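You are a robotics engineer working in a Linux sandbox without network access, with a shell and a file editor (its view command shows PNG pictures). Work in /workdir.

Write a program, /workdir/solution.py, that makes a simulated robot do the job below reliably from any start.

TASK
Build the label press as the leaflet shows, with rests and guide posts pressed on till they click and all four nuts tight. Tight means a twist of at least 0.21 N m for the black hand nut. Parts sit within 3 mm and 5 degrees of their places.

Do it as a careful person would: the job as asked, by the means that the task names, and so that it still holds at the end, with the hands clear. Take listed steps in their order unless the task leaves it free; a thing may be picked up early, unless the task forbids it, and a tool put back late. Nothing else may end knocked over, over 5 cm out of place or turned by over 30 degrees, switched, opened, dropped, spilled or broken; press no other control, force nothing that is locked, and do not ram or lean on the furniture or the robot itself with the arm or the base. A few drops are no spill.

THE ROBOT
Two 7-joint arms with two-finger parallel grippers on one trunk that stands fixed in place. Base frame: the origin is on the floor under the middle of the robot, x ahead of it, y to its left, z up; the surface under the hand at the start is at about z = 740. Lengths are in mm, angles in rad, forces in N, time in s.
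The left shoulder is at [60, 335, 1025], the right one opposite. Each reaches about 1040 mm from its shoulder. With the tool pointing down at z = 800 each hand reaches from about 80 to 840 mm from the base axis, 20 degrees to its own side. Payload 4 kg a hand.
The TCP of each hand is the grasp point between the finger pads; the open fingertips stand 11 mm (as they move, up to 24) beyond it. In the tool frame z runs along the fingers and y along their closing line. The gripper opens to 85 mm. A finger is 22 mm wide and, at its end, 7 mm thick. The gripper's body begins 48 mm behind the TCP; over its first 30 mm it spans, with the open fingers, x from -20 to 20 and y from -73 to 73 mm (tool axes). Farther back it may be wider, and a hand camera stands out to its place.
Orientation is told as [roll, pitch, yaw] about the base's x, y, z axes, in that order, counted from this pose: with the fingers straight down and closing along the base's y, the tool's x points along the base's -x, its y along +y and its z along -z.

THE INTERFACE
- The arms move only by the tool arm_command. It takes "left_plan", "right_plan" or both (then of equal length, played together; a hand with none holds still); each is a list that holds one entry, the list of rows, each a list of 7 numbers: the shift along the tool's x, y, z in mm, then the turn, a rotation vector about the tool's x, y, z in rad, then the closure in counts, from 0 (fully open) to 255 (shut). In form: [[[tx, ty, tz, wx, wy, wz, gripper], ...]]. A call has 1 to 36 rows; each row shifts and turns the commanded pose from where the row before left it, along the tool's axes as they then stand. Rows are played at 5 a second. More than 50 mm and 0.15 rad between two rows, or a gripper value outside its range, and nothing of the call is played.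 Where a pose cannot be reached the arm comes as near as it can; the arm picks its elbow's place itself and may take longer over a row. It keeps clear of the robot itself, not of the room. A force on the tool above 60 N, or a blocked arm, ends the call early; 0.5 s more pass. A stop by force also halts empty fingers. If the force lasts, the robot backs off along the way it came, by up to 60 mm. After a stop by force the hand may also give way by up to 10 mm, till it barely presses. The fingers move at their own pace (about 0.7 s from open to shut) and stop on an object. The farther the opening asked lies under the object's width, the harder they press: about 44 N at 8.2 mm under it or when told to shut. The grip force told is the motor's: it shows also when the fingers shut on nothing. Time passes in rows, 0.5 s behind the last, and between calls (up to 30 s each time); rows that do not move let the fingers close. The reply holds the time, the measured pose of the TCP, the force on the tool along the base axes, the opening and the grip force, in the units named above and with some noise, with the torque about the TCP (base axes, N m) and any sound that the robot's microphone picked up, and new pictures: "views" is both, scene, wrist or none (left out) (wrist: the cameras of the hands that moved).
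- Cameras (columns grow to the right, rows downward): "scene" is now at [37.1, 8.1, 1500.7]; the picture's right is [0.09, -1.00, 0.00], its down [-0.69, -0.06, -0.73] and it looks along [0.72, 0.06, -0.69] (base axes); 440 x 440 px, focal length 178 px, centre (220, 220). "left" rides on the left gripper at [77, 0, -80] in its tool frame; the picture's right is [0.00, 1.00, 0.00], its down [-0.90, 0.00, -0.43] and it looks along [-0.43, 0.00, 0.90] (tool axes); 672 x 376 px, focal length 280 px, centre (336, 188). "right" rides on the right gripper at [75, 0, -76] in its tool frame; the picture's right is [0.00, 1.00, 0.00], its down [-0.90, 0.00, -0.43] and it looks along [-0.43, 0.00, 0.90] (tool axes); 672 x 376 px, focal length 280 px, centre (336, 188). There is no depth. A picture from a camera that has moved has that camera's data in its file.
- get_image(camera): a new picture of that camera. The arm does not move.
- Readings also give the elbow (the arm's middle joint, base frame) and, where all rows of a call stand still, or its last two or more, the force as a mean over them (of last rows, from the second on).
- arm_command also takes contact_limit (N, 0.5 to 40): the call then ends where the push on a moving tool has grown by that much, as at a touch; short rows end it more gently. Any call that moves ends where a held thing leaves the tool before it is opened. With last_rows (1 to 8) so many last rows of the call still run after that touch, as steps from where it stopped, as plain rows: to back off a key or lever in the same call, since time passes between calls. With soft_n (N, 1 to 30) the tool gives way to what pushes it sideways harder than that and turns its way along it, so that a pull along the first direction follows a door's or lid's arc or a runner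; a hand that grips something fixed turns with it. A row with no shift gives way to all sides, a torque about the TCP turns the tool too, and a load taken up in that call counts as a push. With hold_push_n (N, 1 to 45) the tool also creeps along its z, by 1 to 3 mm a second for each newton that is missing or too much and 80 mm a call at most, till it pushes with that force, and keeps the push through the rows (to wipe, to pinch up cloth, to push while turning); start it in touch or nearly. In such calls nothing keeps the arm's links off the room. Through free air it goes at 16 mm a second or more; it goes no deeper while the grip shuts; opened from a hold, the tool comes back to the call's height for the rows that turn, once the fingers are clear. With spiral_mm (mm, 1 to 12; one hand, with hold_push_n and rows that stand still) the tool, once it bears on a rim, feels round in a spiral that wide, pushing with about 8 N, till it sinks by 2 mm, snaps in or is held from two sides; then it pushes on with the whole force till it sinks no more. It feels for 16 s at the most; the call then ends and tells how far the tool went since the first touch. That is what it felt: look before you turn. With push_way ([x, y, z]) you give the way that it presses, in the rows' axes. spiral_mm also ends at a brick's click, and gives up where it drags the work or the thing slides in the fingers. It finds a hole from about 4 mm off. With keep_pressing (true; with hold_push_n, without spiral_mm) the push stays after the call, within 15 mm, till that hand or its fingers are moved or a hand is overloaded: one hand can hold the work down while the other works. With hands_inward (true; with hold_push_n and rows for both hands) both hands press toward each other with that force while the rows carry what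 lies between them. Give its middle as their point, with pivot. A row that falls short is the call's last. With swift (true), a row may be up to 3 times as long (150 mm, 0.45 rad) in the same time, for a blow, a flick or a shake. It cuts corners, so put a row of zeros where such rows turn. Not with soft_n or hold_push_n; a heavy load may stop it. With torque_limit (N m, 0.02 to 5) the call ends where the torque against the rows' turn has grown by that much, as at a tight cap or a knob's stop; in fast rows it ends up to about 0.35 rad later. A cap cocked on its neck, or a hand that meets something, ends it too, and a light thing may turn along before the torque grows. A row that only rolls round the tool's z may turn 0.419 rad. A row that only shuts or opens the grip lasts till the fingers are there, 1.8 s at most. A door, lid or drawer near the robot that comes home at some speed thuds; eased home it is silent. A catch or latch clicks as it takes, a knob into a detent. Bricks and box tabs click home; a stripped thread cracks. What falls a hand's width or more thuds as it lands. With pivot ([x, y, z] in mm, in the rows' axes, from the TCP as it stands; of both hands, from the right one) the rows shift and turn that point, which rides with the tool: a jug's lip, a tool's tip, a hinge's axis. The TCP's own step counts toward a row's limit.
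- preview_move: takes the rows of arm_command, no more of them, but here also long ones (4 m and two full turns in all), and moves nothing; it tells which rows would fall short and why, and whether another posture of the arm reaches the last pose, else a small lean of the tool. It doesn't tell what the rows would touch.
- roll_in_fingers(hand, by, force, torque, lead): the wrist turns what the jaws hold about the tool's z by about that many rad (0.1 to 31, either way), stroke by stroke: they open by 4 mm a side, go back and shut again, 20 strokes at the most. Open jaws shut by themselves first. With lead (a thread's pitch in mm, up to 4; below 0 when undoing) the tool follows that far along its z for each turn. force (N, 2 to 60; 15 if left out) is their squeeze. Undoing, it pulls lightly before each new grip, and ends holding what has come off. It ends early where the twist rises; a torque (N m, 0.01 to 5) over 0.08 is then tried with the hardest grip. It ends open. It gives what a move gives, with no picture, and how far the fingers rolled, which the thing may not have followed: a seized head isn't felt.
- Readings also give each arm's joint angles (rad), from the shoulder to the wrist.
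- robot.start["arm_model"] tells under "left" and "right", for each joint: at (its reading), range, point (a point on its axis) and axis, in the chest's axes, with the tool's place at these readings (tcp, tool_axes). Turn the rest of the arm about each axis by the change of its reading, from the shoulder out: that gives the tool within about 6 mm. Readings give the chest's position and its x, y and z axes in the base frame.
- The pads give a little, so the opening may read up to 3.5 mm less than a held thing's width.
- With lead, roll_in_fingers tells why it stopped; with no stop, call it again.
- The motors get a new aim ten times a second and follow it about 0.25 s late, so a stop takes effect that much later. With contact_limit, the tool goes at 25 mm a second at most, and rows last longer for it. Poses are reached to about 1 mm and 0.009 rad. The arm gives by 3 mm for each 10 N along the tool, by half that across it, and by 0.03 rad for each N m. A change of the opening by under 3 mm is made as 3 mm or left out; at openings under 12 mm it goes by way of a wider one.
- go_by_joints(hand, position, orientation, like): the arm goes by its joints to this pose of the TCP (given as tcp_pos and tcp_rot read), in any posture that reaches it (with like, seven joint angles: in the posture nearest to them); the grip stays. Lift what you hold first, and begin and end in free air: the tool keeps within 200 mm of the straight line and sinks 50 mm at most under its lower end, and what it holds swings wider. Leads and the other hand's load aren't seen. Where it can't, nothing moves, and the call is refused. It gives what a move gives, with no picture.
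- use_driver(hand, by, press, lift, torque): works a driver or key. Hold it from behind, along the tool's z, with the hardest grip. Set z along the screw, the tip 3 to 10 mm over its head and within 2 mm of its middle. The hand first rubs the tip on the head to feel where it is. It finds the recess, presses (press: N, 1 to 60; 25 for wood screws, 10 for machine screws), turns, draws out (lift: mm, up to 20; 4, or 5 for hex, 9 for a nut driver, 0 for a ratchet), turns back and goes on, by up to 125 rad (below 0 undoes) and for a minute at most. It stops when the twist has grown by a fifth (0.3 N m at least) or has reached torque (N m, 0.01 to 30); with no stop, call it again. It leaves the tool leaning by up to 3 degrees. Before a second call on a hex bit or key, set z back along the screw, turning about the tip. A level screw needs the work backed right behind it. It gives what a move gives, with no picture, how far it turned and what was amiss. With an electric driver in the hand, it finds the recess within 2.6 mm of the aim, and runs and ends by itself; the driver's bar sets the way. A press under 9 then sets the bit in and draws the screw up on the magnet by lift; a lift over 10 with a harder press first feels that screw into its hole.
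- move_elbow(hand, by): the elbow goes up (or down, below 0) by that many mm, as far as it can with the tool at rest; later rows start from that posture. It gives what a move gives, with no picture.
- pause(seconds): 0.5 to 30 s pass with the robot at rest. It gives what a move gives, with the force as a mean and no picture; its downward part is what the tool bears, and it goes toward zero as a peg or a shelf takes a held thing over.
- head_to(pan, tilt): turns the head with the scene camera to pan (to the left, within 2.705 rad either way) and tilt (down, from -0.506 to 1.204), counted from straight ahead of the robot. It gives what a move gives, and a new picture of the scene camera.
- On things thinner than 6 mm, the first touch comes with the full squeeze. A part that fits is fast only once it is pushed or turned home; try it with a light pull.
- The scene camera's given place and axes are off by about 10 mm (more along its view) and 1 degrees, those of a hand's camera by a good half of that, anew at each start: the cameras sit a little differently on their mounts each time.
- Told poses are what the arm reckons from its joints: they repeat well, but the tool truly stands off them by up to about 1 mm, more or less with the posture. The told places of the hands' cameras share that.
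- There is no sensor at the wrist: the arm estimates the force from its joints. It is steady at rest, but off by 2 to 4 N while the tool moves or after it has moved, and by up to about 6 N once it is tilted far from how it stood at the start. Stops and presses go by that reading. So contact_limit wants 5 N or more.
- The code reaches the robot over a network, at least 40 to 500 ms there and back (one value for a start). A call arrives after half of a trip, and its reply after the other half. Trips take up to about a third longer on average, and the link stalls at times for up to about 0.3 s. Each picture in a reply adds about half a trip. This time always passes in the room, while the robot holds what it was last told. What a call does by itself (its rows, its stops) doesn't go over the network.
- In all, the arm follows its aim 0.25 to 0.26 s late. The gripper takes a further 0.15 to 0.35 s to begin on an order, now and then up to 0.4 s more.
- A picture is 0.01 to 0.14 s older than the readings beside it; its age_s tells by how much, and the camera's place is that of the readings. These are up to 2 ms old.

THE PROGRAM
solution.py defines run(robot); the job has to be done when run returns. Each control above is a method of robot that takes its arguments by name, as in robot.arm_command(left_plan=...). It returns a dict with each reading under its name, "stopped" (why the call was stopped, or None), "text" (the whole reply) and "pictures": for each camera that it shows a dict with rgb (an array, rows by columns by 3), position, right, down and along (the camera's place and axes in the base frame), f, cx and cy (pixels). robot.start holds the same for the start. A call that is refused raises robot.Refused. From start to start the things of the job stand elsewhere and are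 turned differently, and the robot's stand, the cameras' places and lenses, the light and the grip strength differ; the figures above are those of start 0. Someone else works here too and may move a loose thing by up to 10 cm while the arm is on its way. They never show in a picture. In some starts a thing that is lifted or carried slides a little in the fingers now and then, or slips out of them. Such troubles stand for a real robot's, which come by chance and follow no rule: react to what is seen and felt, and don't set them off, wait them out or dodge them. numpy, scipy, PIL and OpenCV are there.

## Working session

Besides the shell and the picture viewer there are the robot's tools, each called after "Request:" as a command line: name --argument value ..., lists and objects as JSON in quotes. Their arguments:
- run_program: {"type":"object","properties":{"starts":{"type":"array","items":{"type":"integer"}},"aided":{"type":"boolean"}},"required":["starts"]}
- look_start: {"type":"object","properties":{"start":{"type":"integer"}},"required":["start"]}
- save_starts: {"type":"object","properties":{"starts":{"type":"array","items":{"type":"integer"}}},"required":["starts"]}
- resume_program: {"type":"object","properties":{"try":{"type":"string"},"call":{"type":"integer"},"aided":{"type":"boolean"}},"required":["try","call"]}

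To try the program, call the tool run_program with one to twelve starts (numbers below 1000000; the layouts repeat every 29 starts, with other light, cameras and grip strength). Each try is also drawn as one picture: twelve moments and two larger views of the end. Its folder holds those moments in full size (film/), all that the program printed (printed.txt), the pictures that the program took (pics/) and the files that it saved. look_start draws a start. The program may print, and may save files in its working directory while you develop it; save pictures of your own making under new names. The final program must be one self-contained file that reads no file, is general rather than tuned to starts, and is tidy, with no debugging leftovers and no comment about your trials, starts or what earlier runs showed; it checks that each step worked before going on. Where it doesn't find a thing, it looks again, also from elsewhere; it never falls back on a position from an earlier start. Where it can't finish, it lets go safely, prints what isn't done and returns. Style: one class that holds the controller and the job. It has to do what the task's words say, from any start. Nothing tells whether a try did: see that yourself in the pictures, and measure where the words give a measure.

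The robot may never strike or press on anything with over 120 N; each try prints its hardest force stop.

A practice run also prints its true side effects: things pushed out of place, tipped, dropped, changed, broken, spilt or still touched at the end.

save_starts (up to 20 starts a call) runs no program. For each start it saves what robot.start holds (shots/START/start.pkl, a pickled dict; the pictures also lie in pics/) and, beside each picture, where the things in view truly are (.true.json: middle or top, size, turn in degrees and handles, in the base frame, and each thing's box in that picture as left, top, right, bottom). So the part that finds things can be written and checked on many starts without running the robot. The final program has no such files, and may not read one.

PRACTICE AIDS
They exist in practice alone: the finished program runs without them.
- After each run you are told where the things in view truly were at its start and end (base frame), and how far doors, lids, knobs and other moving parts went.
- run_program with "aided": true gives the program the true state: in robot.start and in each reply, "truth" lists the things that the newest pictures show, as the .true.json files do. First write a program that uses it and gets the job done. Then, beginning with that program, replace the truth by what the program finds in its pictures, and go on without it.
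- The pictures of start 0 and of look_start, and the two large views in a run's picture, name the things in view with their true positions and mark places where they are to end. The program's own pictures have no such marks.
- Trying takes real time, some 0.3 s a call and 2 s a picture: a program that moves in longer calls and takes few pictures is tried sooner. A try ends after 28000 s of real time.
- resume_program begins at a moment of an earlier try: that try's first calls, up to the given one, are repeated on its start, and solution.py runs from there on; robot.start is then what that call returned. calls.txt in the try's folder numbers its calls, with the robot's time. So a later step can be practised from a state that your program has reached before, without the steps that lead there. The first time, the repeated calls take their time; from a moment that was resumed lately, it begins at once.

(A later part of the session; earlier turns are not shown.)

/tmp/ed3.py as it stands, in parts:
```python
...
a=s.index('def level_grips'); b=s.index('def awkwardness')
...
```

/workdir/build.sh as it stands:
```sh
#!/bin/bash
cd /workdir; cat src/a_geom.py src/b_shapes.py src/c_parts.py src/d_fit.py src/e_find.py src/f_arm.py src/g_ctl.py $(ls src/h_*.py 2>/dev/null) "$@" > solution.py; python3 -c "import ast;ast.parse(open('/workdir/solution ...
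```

Request:
run_program --starts '[200,201,202,203,204,205,206,207,208,209,210,211]'

```text
start 200: the program ran to its end; ended at 2009 s after 433 calls; force stops 0; side effects: none; picture: runs/044_start200/film.png
truly, at the start (base frame, mm): press board middle [786.0, -28.0, 776.0], turned -90.0 degrees; white platen middle [577.0, 215.0, 745.0], turned -101.0 degrees; hinge bar middle [836.0, -334.0, 759.0], turned -99.0 degrees; printing screen middle [772.0, 263.0, 750.0], turned -92.0 degrees; brass strip middle [625.0, 57.0, 745.0], turned -88.0 degrees; blue bearing block middle [739.0, -193.0, 750.0], turned -86.0 degrees; yellow bearing top middle [729.0, -331.0, 747.0], turned -101.0 degrees; blue bearing block middle [715.0, -273.0, 750.0], turned -83.0 degrees; yellow bearing top middle [721.0, -404.0, 747.0], turned -67.0 degrees; red rubber rest middle [591.0, 337.0, 746.0], turned -123.0 degrees; red rubber rest middle [650.0, 430.0, 746.0], turned -102.0 degrees; white guide post middle [576.0, 107.0, 755.0], turned -75.0 degrees; white guide post middle [574.0, -19.0, 755.0], turned -101.0 degrees; black hand nut middle [613.0, -197.0, 748.0], turned -83.0 degrees; black hand nut middle [625.0, -249.0, 748.0], turned -77.0 degrees; black hand nut middle [550.0, -250.0, 748.0], turned -68.0 degrees
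truly, at the end (base frame, mm): press board middle [786.0, -28.0, 776.0], turned -89.0 degrees; hinge bar middle [859.0, -28.0, 799.0], turned -90.0 degrees; printing screen middle [776.0, -27.0, 788.0], turned -90.0 degrees; brass strip middle [855.0, -27.0, 801.0], turned -89.0 degrees; blue bearing block middle [873.0, -139.0, 776.0], turned -90.0 degrees; yellow bearing top middle [871.0, 85.0, 793.0], turned -90.0 degrees; blue bearing block middle [871.0, 85.0, 776.0], turned -89.0 degrees; yellow bearing top middle [873.0, -138.0, 793.0], turned -90.0 degrees; white guide post middle [717.0, -134.0, 781.0], turned -105.0 degrees; white guide post middle [716.0, 77.0, 781.0], turned -105.0 degrees; black hand nut middle [893.0, -139.0, 808.0], turned -113.0 degrees; black hand nut middle [891.0, 85.0, 808.0], turned -69.0 degrees; black hand nut middle [854.0, 27.0, 814.0], turned -85.0 degrees; black hand nut middle [855.0, -83.0, 814.0], turned -47.0 degrees
The press is built.

start 201: the program ran to its end; ended at 1975 s after 480 calls; force stops 0; side effects: none; picture: runs/044_start201/film.png
truly, at the start (base frame, mm): press board middle [799.0, 24.0, 776.0], turned -92.0 degrees; white platen middle [580.0, 227.0, 745.0], turned -77.0 degrees; hinge bar middle [885.0, -329.0, 759.0], turned -95.0 degrees; printing screen middle [780.0, 322.0, 750.0], turned -95.0 degrees; brass strip middle [569.0, 6.0, 745.0], turned -103.0 degrees; blue bearing block middle [771.0, -151.0, 750.0], turned -97.0 degrees; yellow bearing top middle [767.0, -315.0, 747.0], turned -113.0 degrees; blue bearing block middle [753.0, -232.0, 750.0], turned -59.0 degrees; yellow bearing top middle [720.0, -371.0, 747.0], turned -103.0 degrees; red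 rubber rest middle [644.0, 252.0, 746.0], turned -98.0 degrees; red rubber rest middle [611.0, 419.0, 746.0], turned -68.0 degrees; white guide post middle [635.0, 27.0, 755.0], turned -107.0 degrees; white guide post middle [690.0, -243.0, 755.0], turned -123.0 degrees; black hand nut middle [567.0, -189.0, 748.0], turned -99.0 degrees; black hand nut middle [682.0, -168.0, 748.0], turned -87.0 degrees; black hand nut middle [619.0, -210.0, 748.0], turned -76.0 degrees
truly, at the end (base frame, mm): press board middle [796.0, 23.0, 776.0], turned -92.0 degrees; hinge bar middle [868.0, 21.0, 799.0], turned -92.0 degrees; printing screen middle [785.0, 24.0, 788.0], turned -92.0 degrees; brass strip middle [863.0, 22.0, 801.0], turned -92.0 degrees; blue bearing block middle [876.0, -92.0, 776.0], turned -92.0 degrees; yellow bearing top middle [876.0, -92.0, 793.0], turned -92.0 degrees; blue bearing block middle [885.0, 132.0, 776.0], turned -92.0 degrees; yellow bearing top middle [885.0, 132.0, 793.0], turned -92.0 degrees; white guide post middle [731.0, 131.0, 781.0], turned -94.0 degrees; white guide post middle [722.0, -80.0, 781.0], turned -108.0 degrees; black hand nut middle [898.0, -93.0, 808.0], turned -127.0 degrees; black hand nut middle [907.0, 130.0, 808.0], turned -121.0 degrees; black hand nut middle [861.0, -34.0, 814.0], turned -124.0 degrees; black hand nut middle [865.0, 76.0, 814.0], turned -84.0 degrees
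The press is built.

start 202: the program ran to its end; ended at 1825 s after 467 calls; force stops 0; side effects: none; picture: runs/044_start202/film.png
truly, at the start (base frame, mm): press board middle [797.0, -9.0, 776.0], turned -89.0 degrees; white platen middle [596.0, 246.0, 745.0], turned -101.0 degrees; hinge bar middle [825.0, -310.0, 759.0], turned -89.0 degrees; printing screen middle [784.0, 253.0, 750.0], turned -97.0 degrees; brass strip middle [552.0, 4.0, 745.0], turned -79.0 degrees; blue bearing block middle [730.0, -214.0, 750.0], turned -101.0 degrees; yellow bearing top middle [720.0, -334.0, 747.0], turned -83.0 degrees; blue bearing block middle [746.0, -267.0, 750.0], turned -76.0 degrees; red rubber rest middle [690.0, 401.0, 746.0], turned -65.0 degrees; red rubber rest middle [650.0, 389.0, 746.0], turned -94.0 degrees; white guide post middle [542.0, 109.0, 755.0], turned -89.0 degrees; white guide post middle [591.0, -140.0, 755.0], turned -57.0 degrees; black hand nut middle [571.0, -191.0, 748.0], turned -85.0 degrees; black hand nut middle [625.0, -190.0, 748.0], turned -85.0 degrees; black hand nut middle [577.0, -301.0, 748.0], turned -52.0 degrees; black hand nut middle [649.0, -330.0, 748.0], turned -70.0 degrees
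truly, at the end (base frame, mm): press board middle [847.0, -6.0, 776.0], turned -89.0 degrees; hinge bar middle [920.0, -5.0, 799.0], turned -89.0 degrees; printing screen middle [837.0, -6.0, 788.0], turned -89.0 degrees; brass strip middle [915.0, -5.0, 801.0], turned -89.0 degrees; blue bearing block middle [935.0, -116.0, 776.0], turned -89.0 degrees; yellow bearing top middle [931.0, 107.0, 793.0], turned -89.0 degrees; blue bearing block middle [931.0, 108.0, 776.0], turned -89.0 degrees; yellow bearing top middle [935.0, -116.0, 793.0], turned -89.0 degrees; white guide post middle [779.0, -113.0, 781.0], turned -101.0 degrees; white guide post middle [776.0, 98.0, 781.0], turned -43.0 degrees; black hand nut middle [916.0, -60.0, 814.0], turned -101.0 degrees; black hand nut middle [951.0, 108.0, 808.0], turned -83.0 degrees; black hand nut middle [914.0, 50.0, 814.0], turned -68.0 degrees; black hand nut middle [956.0, -116.0, 808.0], turned -82.0 degrees
A mishap: the left camera could not be calibrated.
The press is built.

start 203: the program ran to its end; ended at 2274 s after 491 calls; force stops 0; side effects: none; picture: runs/044_start203/film.png
truly, at the start (base frame, mm): press board middle [798.0, -8.0, 776.0], turned -87.0 degrees; white platen middle [570.0, 260.0, 745.0], turned -80.0 degrees; hinge bar middle [847.0, -337.0, 759.0], turned -88.0 degrees; printing screen middle [775.0, 325.0, 750.0], turned -88.0 degrees; brass strip middle [595.0, -3.0, 745.0], turned -66.0 degrees; blue bearing block middle [738.0, -208.0, 750.0], turned -88.0 degrees; yellow bearing top middle [764.0, -329.0, 747.0], turned -100.0 degrees; blue bearing block middle [751.0, -277.0, 750.0], turned -84.0 degrees; yellow bearing top middle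 [715.0, -398.0, 747.0], turned -83.0 degrees; red rubber rest middle [568.0, 344.0, 746.0], turned -73.0 degrees; red rubber rest middle [618.0, 365.0, 746.0], turned -102.0 degrees; white guide post middle [591.0, 153.0, 755.0], turned -108.0 degrees; white guide post middle [552.0, -130.0, 755.0], turned -68.0 degrees; black hand nut middle [606.0, -202.0, 748.0], turned -77.0 degrees; black hand nut middle [677.0, -271.0, 748.0], turned -92.0 degrees; black hand nut middle [685.0, -327.0, 748.0], turned -108.0 degrees
truly, at the end (base frame, mm): press board middle [796.0, -9.0, 776.0], turned -87.0 degrees; hinge bar middle [868.0, -5.0, 799.0], turned -87.0 degrees; printing screen middle [784.0, -10.0, 788.0], turned -87.0 degrees; brass strip middle [863.0, -5.0, 801.0], turned -87.0 degrees; blue bearing block middle [887.0, -116.0, 776.0], turned -87.0 degrees; yellow bearing top middle [874.0, 108.0, 793.0], turned -87.0 degrees; blue bearing block middle [874.0, 107.0, 776.0], turned -87.0 degrees; yellow bearing top middle [887.0, -116.0, 793.0], turned -87.0 degrees; white guide post middle [732.0, -119.0, 781.0], turned -135.0 degrees; white guide post middle [720.0, 92.0, 781.0], turned -48.0 degrees; black hand nut middle [896.0, 108.0, 808.0], turned -67.0 degrees; black hand nut middle [859.0, 50.0, 814.0], turned -107.0 degrees; black hand nut middle [908.0, -115.0, 808.0], turned -122.0 degrees; black hand nut middle [866.0, -60.0, 814.0], turned -59.0 degrees
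The press is built.

start 204: the program ran to its end; ended at 1783 s after 437 calls; force stops 0; side effects: none; picture: runs/044_start204/film.png
truly, at the start (base frame, mm): press board middle [766.0, 16.0, 776.0], turned -79.0 degrees; white platen middle [635.0, 258.0, 745.0], turned -80.0 degrees; hinge bar middle [864.0, -339.0, 759.0], turned -78.0 degrees; printing screen middle [797.0, 315.0, 750.0], turned -82.0 degrees; brass strip middle [574.0, 20.0, 745.0], turned -85.0 degrees; blue bearing block middle [720.0, -212.0, 750.0], turned -81.0 degrees; yellow bearing top middle [752.0, -328.0, 747.0], turned -84.0 degrees; blue bearing block middle [722.0, -272.0, 750.0], turned -82.0 degrees; yellow bearing top middle [726.0, -409.0, 747.0], turned -109.0 degrees; red rubber rest middle [654.0, 342.0, 746.0], turned -89.0 degrees; red rubber rest middle [568.0, 357.0, 746.0], turned -110.0 degrees; white guide post middle [569.0, 123.0, 755.0], turned -96.0 degrees; white guide post middle [549.0, -84.0, 755.0], turned -78.0 degrees; black hand nut middle [588.0, -212.0, 748.0], turned -76.0 degrees; black hand nut middle [648.0, -278.0, 748.0], turned -105.0 degrees; black hand nut middle [625.0, -332.0, 748.0], turned -121.0 degrees
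truly, at the end (base frame, mm): press board middle [764.0, 14.0, 776.0], turned -78.0 degrees; hinge bar middle [835.0, 29.0, 799.0], turned -79.0 degrees; printing screen middle [753.0, 11.0, 788.0], turned -78.0 degrees; brass strip middle [831.0, 27.0, 801.0], turned -78.0 degrees; blue bearing block middle [825.0, 141.0, 776.0], turned -79.0 degrees; yellow bearing top middle [825.0, 140.0, 793.0], turned -79.0 degrees; blue bearing block middle [870.0, -78.0, 776.0], turned -79.0 degrees; yellow bearing top middle [869.0, -78.0, 793.0], turned -78.0 degrees; white guide post middle [716.0, -103.0, 781.0], turned -110.0 degrees; white guide post middle [674.0, 104.0, 781.0], turned -55.0 degrees; black hand nut middle [845.0, 145.0, 808.0], turned -66.0 degrees; black hand nut middle [841.0, -26.0, 814.0], turned -92.0 degrees; black hand nut middle [890.0, -74.0, 808.0], turned -120.0 degrees; black hand nut middle [819.0, 82.0, 814.0], turned -86.0 degrees
The press is built.

start 205: the program ran to its end; ended at 1576 s after 441 calls; force stops 0; side effects: none; picture: runs/044_start205/film.png
truly, at the start (base frame, mm): press board middle [773.0, 13.0, 776.0], turned -99.0 degrees; white platen middle [625.0, 247.0, 745.0], turned -88.0 degrees; hinge bar middle [848.0, -317.0, 759.0], turned -94.0 degrees; printing screen middle [796.0, 305.0, 750.0], turned -98.0 degrees; brass strip middle [563.0, -3.0, 745.0], turned -106.0 degrees; blue bearing block middle [723.0, -197.0, 750.0], turned -109.0 degrees; yellow bearing top middle [765.0, -323.0, 747.0], turned -109.0 degrees; blue bearing block middle [753.0, -258.0, 750.0], turned -70.0 degrees; yellow bearing top middle [745.0, -415.0, 747.0], turned -95.0 degrees; red rubber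 rest middle [651.0, 356.0, 746.0], turned -100.0 degrees; red rubber rest middle [591.0, 419.0, 746.0], turned -55.0 degrees; white guide post middle [597.0, 157.0, 755.0], turned -126.0 degrees; white guide post middle [602.0, -107.0, 755.0], turned -101.0 degrees; black hand nut middle [611.0, -178.0, 748.0], turned -93.0 degrees; black hand nut middle [666.0, -252.0, 748.0], turned -106.0 degrees; black hand nut middle [633.0, -325.0, 748.0], turned -69.0 degrees
truly, at the end (base frame, mm): press board middle [772.0, 13.0, 776.0], turned -99.0 degrees; hinge bar middle [843.0, 2.0, 799.0], turned -99.0 degrees; printing screen middle [761.0, 15.0, 788.0], turned -99.0 degrees; brass strip middle [839.0, 4.0, 801.0], turned -98.0 degrees; blue bearing block middle [839.0, -112.0, 776.0], turned -99.0 degrees; yellow bearing top middle [839.0, -111.0, 793.0], turned -99.0 degrees; blue bearing block middle [874.0, 111.0, 776.0], turned -99.0 degrees; yellow bearing top middle [873.0, 110.0, 793.0], turned -99.0 degrees; white guide post middle [719.0, 128.0, 781.0], turned -132.0 degrees; white guide post middle [686.0, -81.0, 781.0], turned -110.0 degrees; black hand nut middle [859.0, -114.0, 808.0], turned -132.0 degrees; black hand nut middle [894.0, 107.0, 808.0], turned -115.0 degrees; black hand nut middle [830.0, -51.0, 814.0], turned -81.0 degrees; black hand nut middle [847.0, 57.0, 814.0], turned -65.0 degrees
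The press is built.

start 206: the program ran to its end; ended at 1616 s after 441 calls; force stops 0; side effects: none; picture: runs/044_start206/film.png
truly, at the start (base frame, mm): press board middle [741.0, 32.0, 776.0], turned -86.0 degrees; white platen middle [568.0, 248.0, 745.0], turned -98.0 degrees; hinge bar middle [895.0, -302.0, 759.0], turned -73.0 degrees; printing screen middle [784.0, 323.0, 750.0], turned -101.0 degrees; brass strip middle [552.0, -21.0, 745.0], turned -92.0 degrees; blue bearing block middle [756.0, -205.0, 750.0], turned -115.0 degrees; yellow bearing top middle [718.0, -328.0, 747.0], turned -95.0 degrees; blue bearing block middle [751.0, -276.0, 750.0], turned -102.0 degrees; yellow bearing top middle [735.0, -394.0, 747.0], turned -120.0 degrees; red rubber rest middle [633.0, 361.0, 746.0], turned -65.0 degrees; red rubber rest middle [542.0, 372.0, 746.0], turned -77.0 degrees; white guide post middle [554.0, 112.0, 755.0], turned -72.0 degrees; white guide post middle [544.0, -163.0, 755.0], turned -61.0 degrees; black hand nut middle [665.0, -156.0, 748.0], turned -92.0 degrees; black hand nut middle [648.0, -245.0, 748.0], turned -106.0 degrees; black hand nut middle [559.0, -248.0, 748.0], turned -97.0 degrees
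truly, at the end (base frame, mm): press board middle [738.0, 31.0, 776.0], turned -87.0 degrees; hinge bar middle [810.0, 37.0, 799.0], turned -87.0 degrees; printing screen middle [726.0, 31.0, 788.0], turned -87.0 degrees; brass strip middle [805.0, 37.0, 801.0], turned -87.0 degrees; blue bearing block middle [829.0, -76.0, 776.0], turned -87.0 degrees; yellow bearing top middle [816.0, 148.0, 793.0], turned -87.0 degrees; blue bearing block middle [816.0, 148.0, 776.0], turned -87.0 degrees; yellow bearing top middle [829.0, -76.0, 793.0], turned -87.0 degrees; white guide post middle [662.0, 133.0, 781.0], turned -84.0 degrees; white guide post middle [674.0, -78.0, 781.0], turned -41.0 degrees; black hand nut middle [850.0, -75.0, 808.0], turned -116.0 degrees; black hand nut middle [837.0, 149.0, 808.0], turned -102.0 degrees; black hand nut middle [808.0, -18.0, 814.0], turned -106.0 degrees; black hand nut middle [801.0, 92.0, 814.0], turned -136.0 degrees
The press is built.

start 207: the program ran to its end; ended at 1627 s after 426 calls; force stops 0; side effects: none; picture: runs/044_start207/film.png
truly, at the start (base frame, mm): press board middle [800.0, 18.0, 776.0], turned -96.0 degrees; white platen middle [586.0, 222.0, 745.0], turned -111.0 degrees; hinge bar middle [871.0, -331.0, 759.0], turned -87.0 degrees; printing screen middle [784.0, 298.0, 750.0], turned -92.0 degrees; brass strip middle [581.0, 22.0, 745.0], turned -90.0 degrees; blue bearing block middle [761.0, -220.0, 750.0], turned -89.0 degrees; yellow bearing top middle [758.0, -313.0, 747.0], turned -93.0 degrees; blue bearing block middle [716.0, -269.0, 750.0], turned -97.0 degrees; yellow bearing top middle [738.0, -393.0, 747.0], turned -62.0 degrees; red rubber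 rest middle [541.0, 306.0, 746.0], turned -79.0 degrees; red rubber rest middle [577.0, 362.0, 746.0], turned -83.0 degrees; white guide post middle [621.0, 134.0, 755.0], turned -81.0 degrees; white guide post middle [700.0, -175.0, 755.0], turned -94.0 degrees; black hand nut middle [644.0, -202.0, 748.0], turned -112.0 degrees; black hand nut middle [570.0, -215.0, 748.0], turned -117.0 degrees; black hand nut middle [543.0, -296.0, 748.0], turned -85.0 degrees
truly, at the end (base frame, mm): press board middle [799.0, 19.0, 776.0], turned -96.0 degrees; hinge bar middle [871.0, 12.0, 799.0], turned -96.0 degrees; printing screen middle [788.0, 20.0, 788.0], turned -96.0 degrees; brass strip middle [867.0, 13.0, 801.0], turned -96.0 degrees; blue bearing block middle [895.0, 122.0, 776.0], turned -96.0 degrees; yellow bearing top middle [895.0, 123.0, 793.0], turned -96.0 degrees; blue bearing block middle [873.0, -100.0, 776.0], turned -96.0 degrees; yellow bearing top middle [873.0, -100.0, 793.0], turned -95.0 degrees; white guide post middle [719.0, -79.0, 781.0], turned -106.0 degrees; white guide post middle [739.0, 131.0, 781.0], turned -69.0 degrees; black hand nut middle [915.0, 120.0, 808.0], turned -131.0 degrees; black hand nut middle [893.0, -102.0, 808.0], turned -158.0 degrees; black hand nut middle [861.0, -42.0, 814.0], turned -91.0 degrees; black hand nut middle [871.0, 67.0, 814.0], turned -86.0 degrees
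The press is built.

start 208: the program ran to its end; ended at 1991 s after 447 calls; force stops 0; side effects: none; picture: runs/044_start208/film.png
truly, at the start (base frame, mm): press board middle [791.0, 25.0, 776.0], turned -93.0 degrees; white platen middle [590.0, 215.0, 745.0], turned -86.0 degrees; hinge bar middle [898.0, -270.0, 759.0], turned -104.0 degrees; printing screen middle [782.0, 291.0, 750.0], turned -97.0 degrees; brass strip middle [604.0, 14.0, 745.0], turned -82.0 degrees; blue bearing block middle [736.0, -188.0, 750.0], turned -100.0 degrees; yellow bearing top middle [787.0, -322.0, 747.0], turned -85.0 degrees; blue bearing block middle [764.0, -246.0, 750.0], turned -69.0 degrees; red rubber rest middle [620.0, 312.0, 746.0], turned -77.0 degrees; red rubber rest middle [675.0, 435.0, 746.0], turned -91.0 degrees; white guide post middle [548.0, 106.0, 755.0], turned -72.0 degrees; white guide post middle [586.0, -121.0, 755.0], turned -66.0 degrees; black hand nut middle [629.0, -181.0, 748.0], turned -80.0 degrees; black hand nut middle [714.0, -316.0, 748.0], turned -78.0 degrees; black hand nut middle [580.0, -302.0, 748.0], turned -63.0 degrees; black hand nut middle [624.0, -358.0, 748.0], turned -62.0 degrees
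truly, at the end (base frame, mm): press board middle [788.0, 25.0, 776.0], turned -93.0 degrees; hinge bar middle [861.0, 21.0, 799.0], turned -93.0 degrees; printing screen middle [778.0, 26.0, 788.0], turned -93.0 degrees; brass strip middle [856.0, 21.0, 801.0], turned -93.0 degrees; blue bearing block middle [867.0, -92.0, 776.0], turned -93.0 degrees; yellow bearing top middle [880.0, 131.0, 793.0], turned -93.0 degrees; blue bearing block middle [880.0, 132.0, 776.0], turned -93.0 degrees; yellow bearing top middle [867.0, -93.0, 793.0], turned -93.0 degrees; white guide post middle [712.0, -77.0, 781.0], turned -76.0 degrees; white guide post middle [725.0, 134.0, 781.0], turned -34.0 degrees; black hand nut middle [888.0, -93.0, 808.0], turned -105.0 degrees; black hand nut middle [901.0, 130.0, 808.0], turned -51.0 degrees; black hand nut middle [859.0, 76.0, 814.0], turned -68.0 degrees; black hand nut middle [852.0, -34.0, 814.0], turned -73.0 degrees
The press is built.

start 209: the program ran to its end; ended at 2064 s after 438 calls; force stops 0; side effects: none; picture: runs/044_start209/film.png
truly, at the start (base frame, mm): press board middle [801.0, 2.0, 776.0], turned -86.0 degrees; white platen middle [566.0, 240.0, 745.0], turned -90.0 degrees; hinge bar middle [834.0, -301.0, 759.0], turned -98.0 degrees; printing screen middle [774.0, 293.0, 750.0], turned -90.0 degrees; brass strip middle [605.0, -40.0, 745.0], turned -56.0 degrees; blue bearing block middle [733.0, -173.0, 750.0], turned -99.0 degrees; yellow bearing top middle [726.0, -320.0, 747.0], turned -88.0 degrees; blue bearing block middle [734.0, -273.0, 750.0], turned -74.0 degrees; yellow bearing top middle [722.0, -410.0, 747.0], turned -75.0 degrees; red rubber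 rest middle [630.0, 304.0, 746.0], turned -116.0 degrees; red rubber rest middle [539.0, 344.0, 746.0], turned -86.0 degrees; white guide post middle [623.0, 181.0, 755.0], turned -105.0 degrees; white guide post middle [624.0, -137.0, 755.0], turned -63.0 degrees; black hand nut middle [638.0, -186.0, 748.0], turned -95.0 degrees; black hand nut middle [577.0, -219.0, 748.0], turned -120.0 degrees; black hand nut middle [594.0, -286.0, 748.0], turned -77.0 degrees
truly, at the end (base frame, mm): press board middle [799.0, 1.0, 776.0], turned -86.0 degrees; hinge bar middle [871.0, 7.0, 799.0], turned -86.0 degrees; printing screen middle [788.0, 1.0, 788.0], turned -86.0 degrees; brass strip middle [867.0, 7.0, 801.0], turned -86.0 degrees; blue bearing block middle [891.0, -104.0, 776.0], turned -86.0 degrees; yellow bearing top middle [877.0, 120.0, 793.0], turned -86.0 degrees; blue bearing block middle [877.0, 120.0, 776.0], turned -86.0 degrees; yellow bearing top middle [891.0, -104.0, 793.0], turned -86.0 degrees; white guide post middle [722.0, 102.0, 781.0], turned -116.0 degrees; white guide post middle [737.0, -109.0, 781.0], turned -56.0 degrees; black hand nut middle [913.0, -103.0, 808.0], turned -112.0 degrees; black hand nut middle [897.0, 120.0, 808.0], turned -115.0 degrees; black hand nut middle [863.0, 62.0, 814.0], turned -60.0 degrees; black hand nut middle [870.0, -48.0, 814.0], turned -120.0 degrees
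The press is built.

start 210: the program ran to its end; ended at 1790 s after 489 calls; force stops 0; side effects: none; picture: runs/044_start210/film.png
truly, at the start (base frame, mm): press board middle [747.0, 36.0, 776.0], turned -89.0 degrees; white platen middle [624.0, 258.0, 745.0], turned -96.0 degrees; hinge bar middle [841.0, -273.0, 759.0], turned -99.0 degrees; printing screen middle [783.0, 322.0, 750.0], turned -89.0 degrees; brass strip middle [552.0, 27.0, 745.0], turned -84.0 degrees; blue bearing block middle [752.0, -201.0, 750.0], turned -74.0 degrees; yellow bearing top middle [732.0, -336.0, 747.0], turned -84.0 degrees; blue bearing block middle [733.0, -261.0, 750.0], turned -74.0 degrees; yellow bearing top middle [730.0, -429.0, 747.0], turned -82.0 degrees; red rubber rest middle [556.0, 333.0, 746.0], turned -115.0 degrees; red rubber rest middle [618.0, 404.0, 746.0], turned -67.0 degrees; white guide post middle [575.0, 174.0, 755.0], turned -80.0 degrees; white guide post middle [664.0, -156.0, 755.0], turned -73.0 degrees; black hand nut middle [599.0, -222.0, 748.0], turned -60.0 degrees; black hand nut middle [655.0, -224.0, 748.0], turned -78.0 degrees; black hand nut middle [573.0, -312.0, 748.0], turned -106.0 degrees
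truly, at the end (base frame, mm): press board middle [744.0, 36.0, 776.0], turned -89.0 degrees; hinge bar middle [816.0, 37.0, 799.0], turned -89.0 degrees; printing screen middle [733.0, 35.0, 788.0], turned -89.0 degrees; brass strip middle [812.0, 36.0, 801.0], turned -89.0 degrees; blue bearing block middle [828.0, 149.0, 776.0], turned -89.0 degrees; yellow bearing top middle [828.0, 149.0, 793.0], turned -89.0 degrees; blue bearing block middle [831.0, -75.0, 776.0], turned -89.0 degrees; yellow bearing top middle [831.0, -75.0, 793.0], turned -89.0 degrees; white guide post middle [673.0, 140.0, 781.0], turned -82.0 degrees; white guide post middle [675.0, -71.0, 781.0], turned -72.0 degrees; black hand nut middle [812.0, -19.0, 814.0], turned -77.0 degrees; black hand nut middle [849.0, 149.0, 808.0], turned -79.0 degrees; black hand nut middle [851.0, -75.0, 808.0], turned -122.0 degrees; black hand nut middle [811.0, 91.0, 814.0], turned -145.0 degrees
A mishap: the red rubber rest slipped out of the fingers.
A mishap: the yellow bearing top slipped out of the fingers.
The press is built.

start 211: the program ran to its end; ended at 2003 s after 437 calls; force stops 0; side effects: none; picture: runs/044_start211/film.png
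truly, at the start (base frame, mm): press board middle [743.0, -22.0, 776.0], turned -89.0 degrees; white platen middle [626.0, 250.0, 745.0], turned -111.0 degrees; hinge bar middle [876.0, -337.0, 759.0], turned -109.0 degrees; printing screen middle [793.0, 321.0, 750.0], turned -81.0 degrees; brass strip middle [558.0, 16.0, 745.0], turned -104.0 degrees; blue bearing block middle [743.0, -216.0, 750.0], turned -88.0 degrees; yellow bearing top middle [725.0, -329.0, 747.0], turned -92.0 degrees; blue bearing block middle [762.0, -273.0, 750.0], turned -97.0 degrees; yellow bearing top middle [720.0, -421.0, 747.0], turned -61.0 degrees; red rubber rest middle [581.0, 346.0, 746.0], turned -80.0 degrees; red rubber rest middle [572.0, 420.0, 746.0], turned -121.0 degrees; white guide post middle [641.0, 152.0, 755.0], turned -64.0 degrees; white guide post middle [571.0, -131.0, 755.0], turned -78.0 degrees; black hand nut middle [666.0, -202.0, 748.0], turned -58.0 degrees; black hand nut middle [564.0, -179.0, 748.0], turned -88.0 degrees; black hand nut middle [597.0, -272.0, 748.0], turned -112.0 degrees
truly, at the end (base frame, mm): press board middle [742.0, -21.0, 776.0], turned -89.0 degrees; hinge bar middle [814.0, -21.0, 799.0], turned -89.0 degrees; printing screen middle [731.0, -21.0, 788.0], turned -89.0 degrees; brass strip middle [810.0, -21.0, 801.0], turned -89.0 degrees; blue bearing block middle [825.0, 94.0, 776.0], turned -89.0 degrees; yellow bearing top middle [825.0, 92.0, 793.0], turned -89.0 degrees; blue bearing block middle [830.0, -132.0, 776.0], turned -89.0 degrees; yellow bearing top middle [829.0, -131.0, 793.0], turned -88.0 degrees; white guide post middle [670.0, 83.0, 781.0], turned -76.0 degrees; white guide post middle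 [675.0, -128.0, 781.0], turned -77.0 degrees; black hand nut middle [846.0, 93.0, 808.0], turned -77.0 degrees; black hand nut middle [851.0, -131.0, 808.0], turned -116.0 degrees; black hand nut middle [808.0, 34.0, 814.0], turned -126.0 degrees; black hand nut middle [810.0, -76.0, 814.0], turned -90.0 degrees
The press is built.
```

```bash
cd /workdir; ls runs/044_start202 runs/044_start202/film; ls runs/044_start202/pics | head -30; head -c 600 runs/044_start202/calls.txt; python3 - <<'EOF'
import cv2,glob,numpy as np
P=[p for p in sorted(glob.glob('/workdir/runs/044_start202/pics/*.png')) if '000_' not in p][:8]
ims=[cv2.resize(cv2.imread(p),None,fx=.6,fy=.6,interpolation=cv2.INTER_AREA) for p in P]
for im,p in zip(ims,P): cv2.putText(im,p.split('/')[-1],(5,15),0,.5,(0,255,255),1)
cv2.imwrite('/workdir/v/a.png',np.vstack([np.hstack(ims[:4]),np.hstack(ims[4:])]))
EOF
```

```text
runs/044_start202:
calls.txt
film
film.png
pics
printed.txt
solution.py

runs/044_start202/film:
00_0s.png
01_49s.png
02_88s.png
03_156s.png
04_226s.png
05_351s.png
06_493s.png
07_800s.png
08_963s.png
09_1212s.png
10_1475s.png
11_1825s.png
000_left.json
000_left.png
000_right.json
000_right.png
000_scene.json
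000_scene.png
006_left.json
006_left.png
009_left.json
009_left.png
012_left.json
012_left.png
014_left.json
014_left.png
017_left.json
017_left.png
027_left.json
027_left.png
029_left.json
029_left.png
033_left.json
033_left.png
035_left.json
035_left.png
038_left.json
038_left.png
041_left.json
041_left.png
044_left.json
044_left.png
1 6.2 s go_by_joints
2 11.9 s go_by_joints
3 15.9 s arm_command
4 16.0 s get_image
5 20.9 s arm_command
6 21.0 s get_image
7 26.6 s arm_command
8 26.8 s get_image
9 31.5 s arm_command
10 31.7 s get_image
11 35.6 s arm_command
12 35.7 s get_image
13 37.3 s arm_command
14 38.9 s arm_command
15 43.1 s arm_command
16 44.6 s go_by_joints
17 45.4 s go_by_joints
18 49.4 s arm_command
19 49.6 s get_image
20 54.3 s arm_command
21 54.5 s get_image
22 60.1 s arm_command
23 60.2 s get_image
24 65.0 s arm_command
25 65.1 s get_image
26 69.1 s arm_command
27 69.2 s get_image
28 73.2 s arm_command
29 73.4 s 
```

View /workdir/runs/044_start210/film.png

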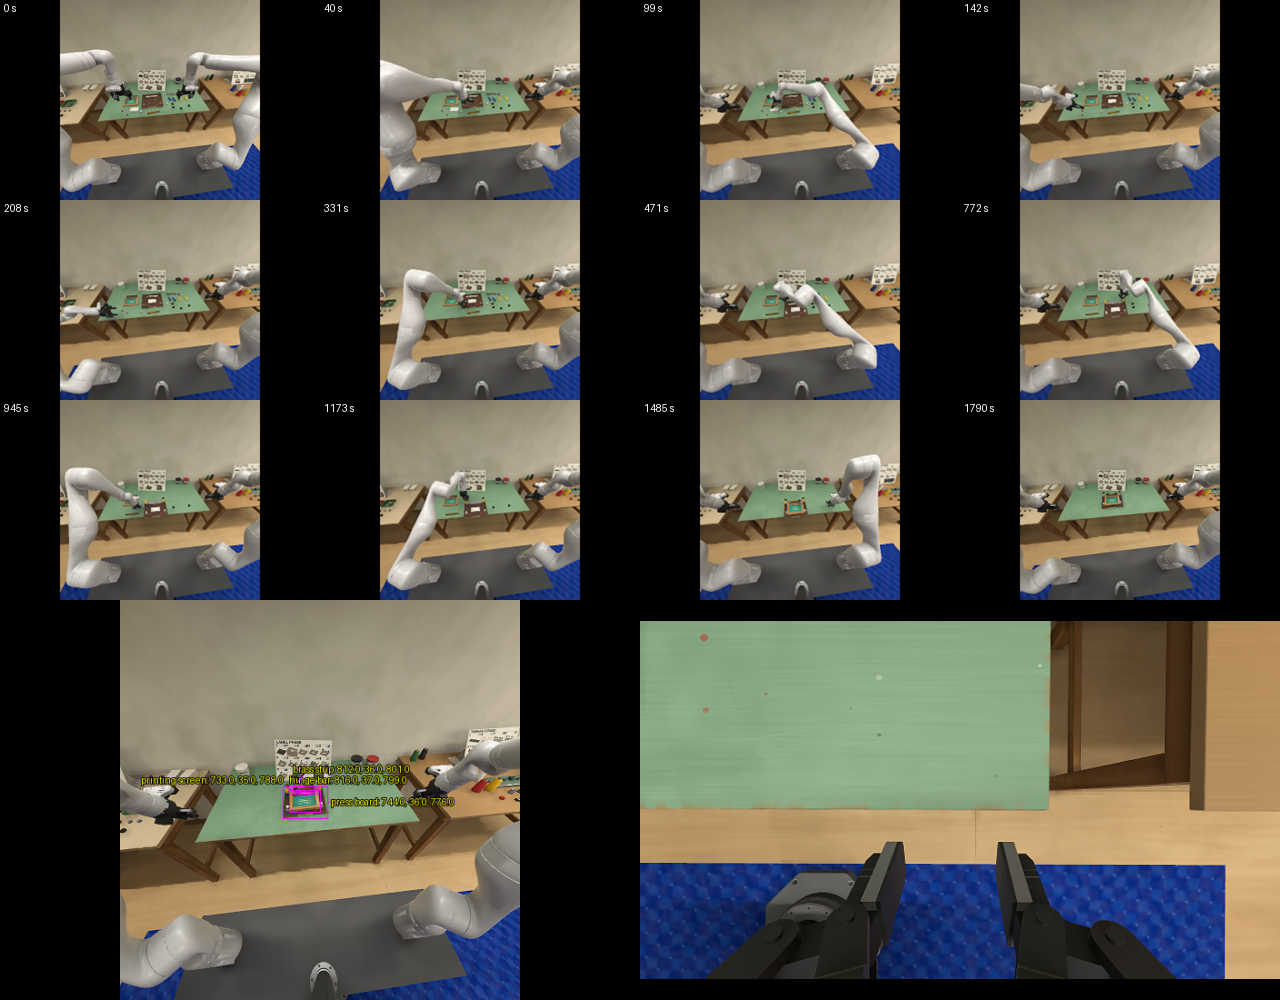

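View /workdir/v/a.png

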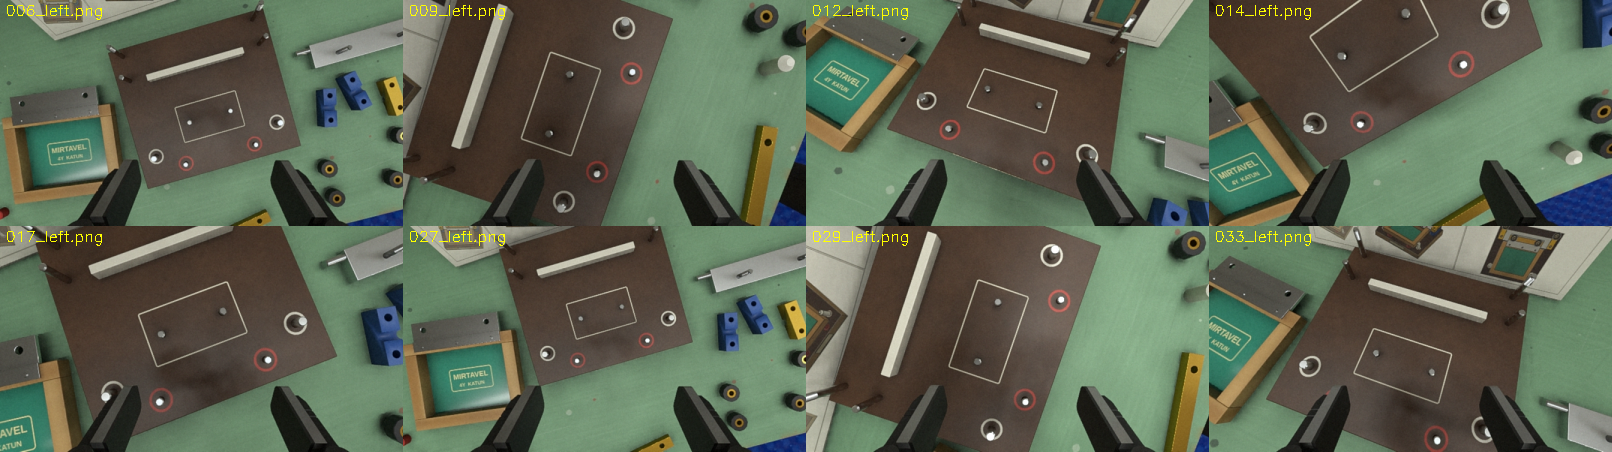

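```bash
cd /workdir && cat > m54.py <<'EOF'
# for final-build runs: last close picture, and a picture just before the screen goes on
import cv2,glob,numpy as np,sys,json,re
runs=sorted(glob.glob(f'/workdir/runs/{sys.argv[1]}_start*'))
def sheet(ims,name,cols=4):
    while len(ims)%cols: ims.append(ims[0]*0)
    cv2.imwrite(name,np.vstack([np.hstack(ims[i:i+cols]) for i in range(0,len(ims),cols)]))
def small(p,label):
    im=cv2.resize(cv2.imread(p),None,fx=.7,fy=.7,interpolation=cv2.INTER_AREA); cv2.putText(im,label,(5,15),0,.5,(0,255,255),1); return im
A=[];B=[]
for r in runs:
    P=[p for p in sorted(glob.glob(r+'/pics/*.png'),key=lambda p:int(p.split('/')[-1].split('_')[0])) if '/000_' not in p]
    A.append(small(P[-1],r[-3:]))
    calls=[l.split() for l in open(r+'/calls.txt')]
    looks=[c for c in calls if c[3]=='get_image']; rolls=[int(c[0]) for c in calls if c[3]=='roll_in_fingers']
    groups=[rolls[0]]+[b for a,b in zip(rolls,rolls[1:]) if b-a>12]; ends=[a for a,b in zip(rolls,rolls[1:]) if b-a>12]
    k=[i for i,c in enumerate(looks) if int(c[0])>ends[1]][1]
    B.append(small(P[k],r[-3:])); print(r[-3:],len(P),len(looks),'nuts',len(groups),'rolls',len(rolls))
sheet(A,'/workdir/v/a.png'); sheet(B,'/workdir/v/b.png')
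EOF
python3 m54.py 044
```

```text
200 82 82 nuts 4 rolls 19
201 94 94 nuts 4 rolls 17
202 93 93 nuts 4 rolls 16
203 89 89 nuts 4 rolls 21
204 85 85 nuts 4 rolls 17
205 87 87 nuts 4 rolls 16
206 86 86 nuts 4 rolls 16
207 85 85 nuts 4 rolls 16
208 87 87 nuts 4 rolls 18
209 80 80 nuts 4 rolls 21
210 102 102 nuts 4 rolls 16
211 81 81 nuts 4 rolls 20
```

View /workdir/v/a.png

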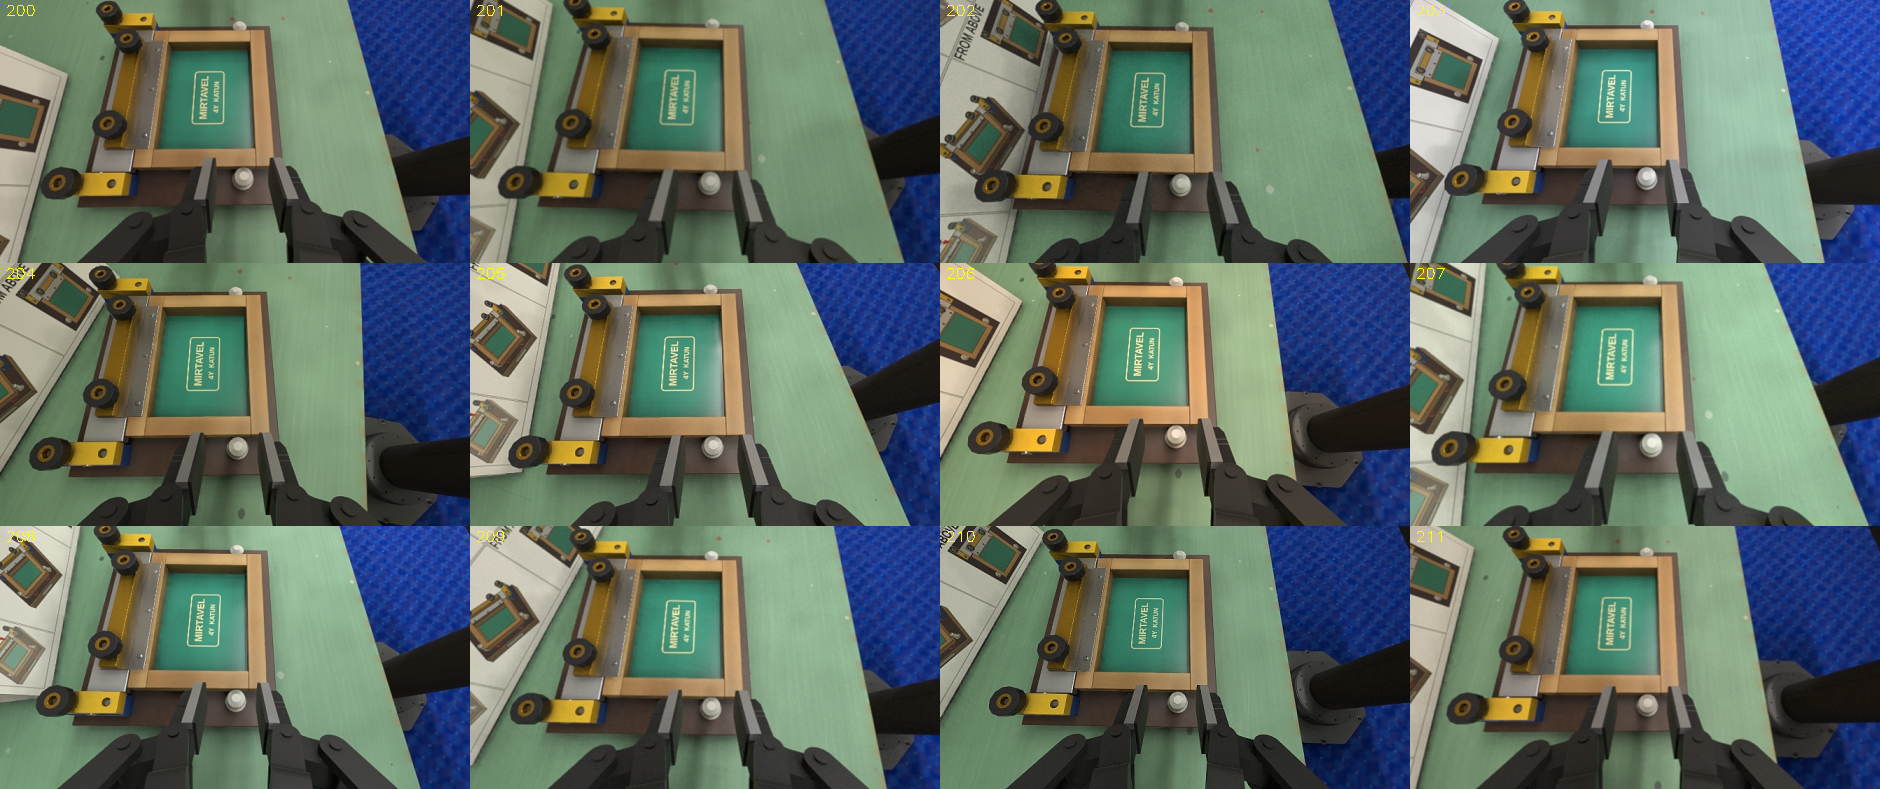

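View /workdir/v/b.png

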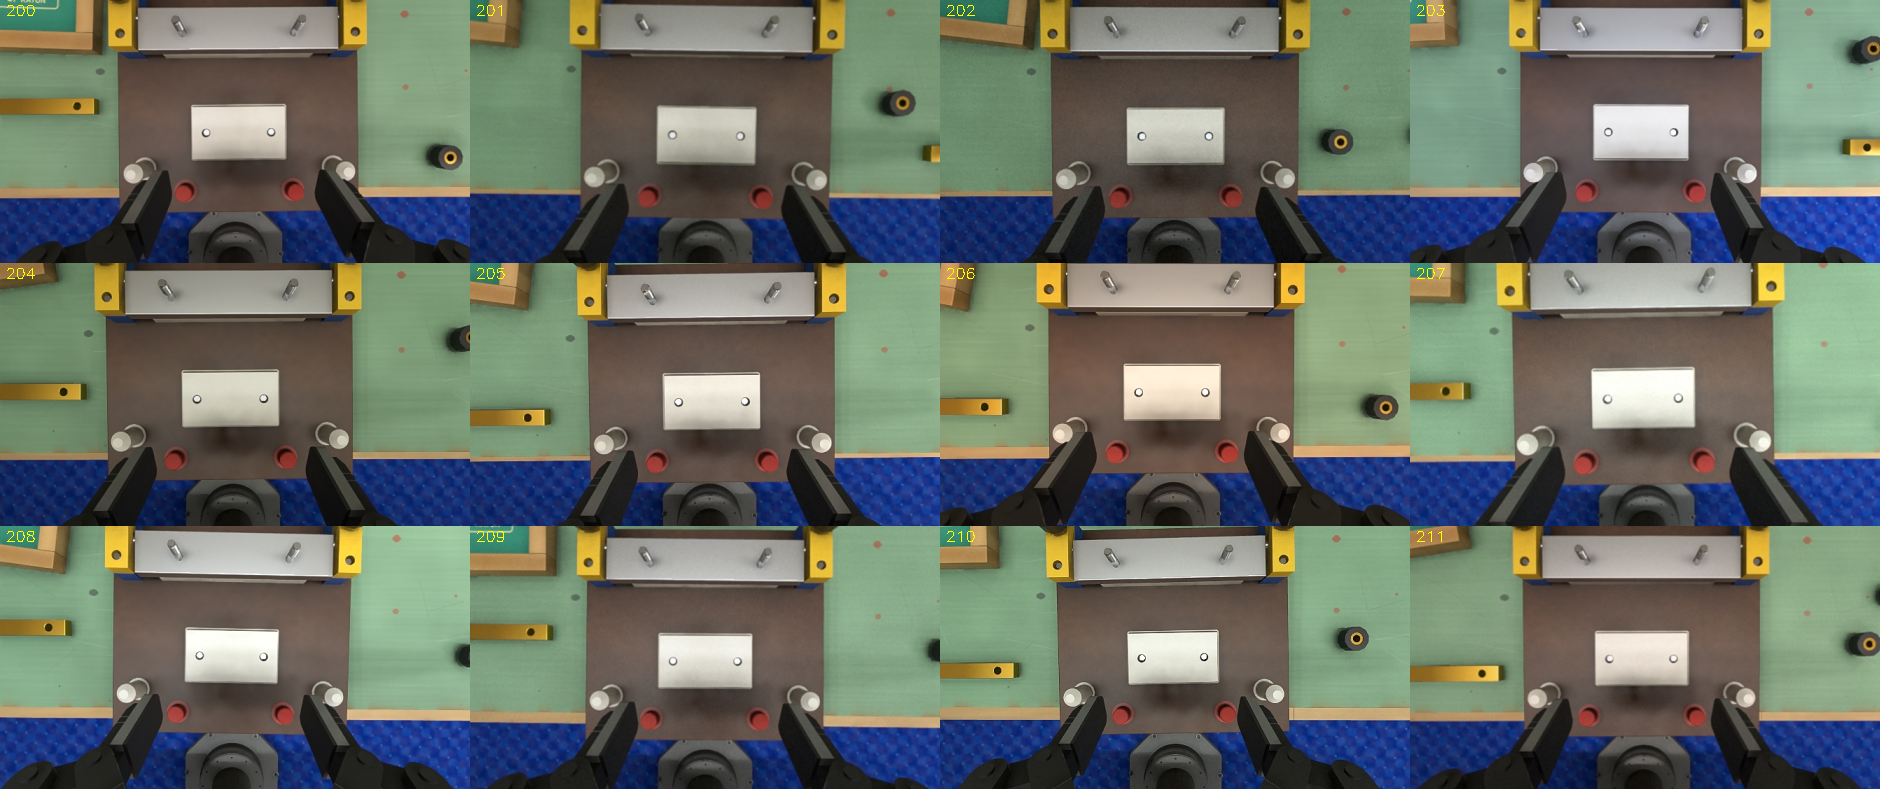

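```bash
cd /workdir && sed -i 's/^SEED=0/SEED=1/' t_slip.py && ./build.sh devwrap.py t_slip.py
```

```text
(no output)
```

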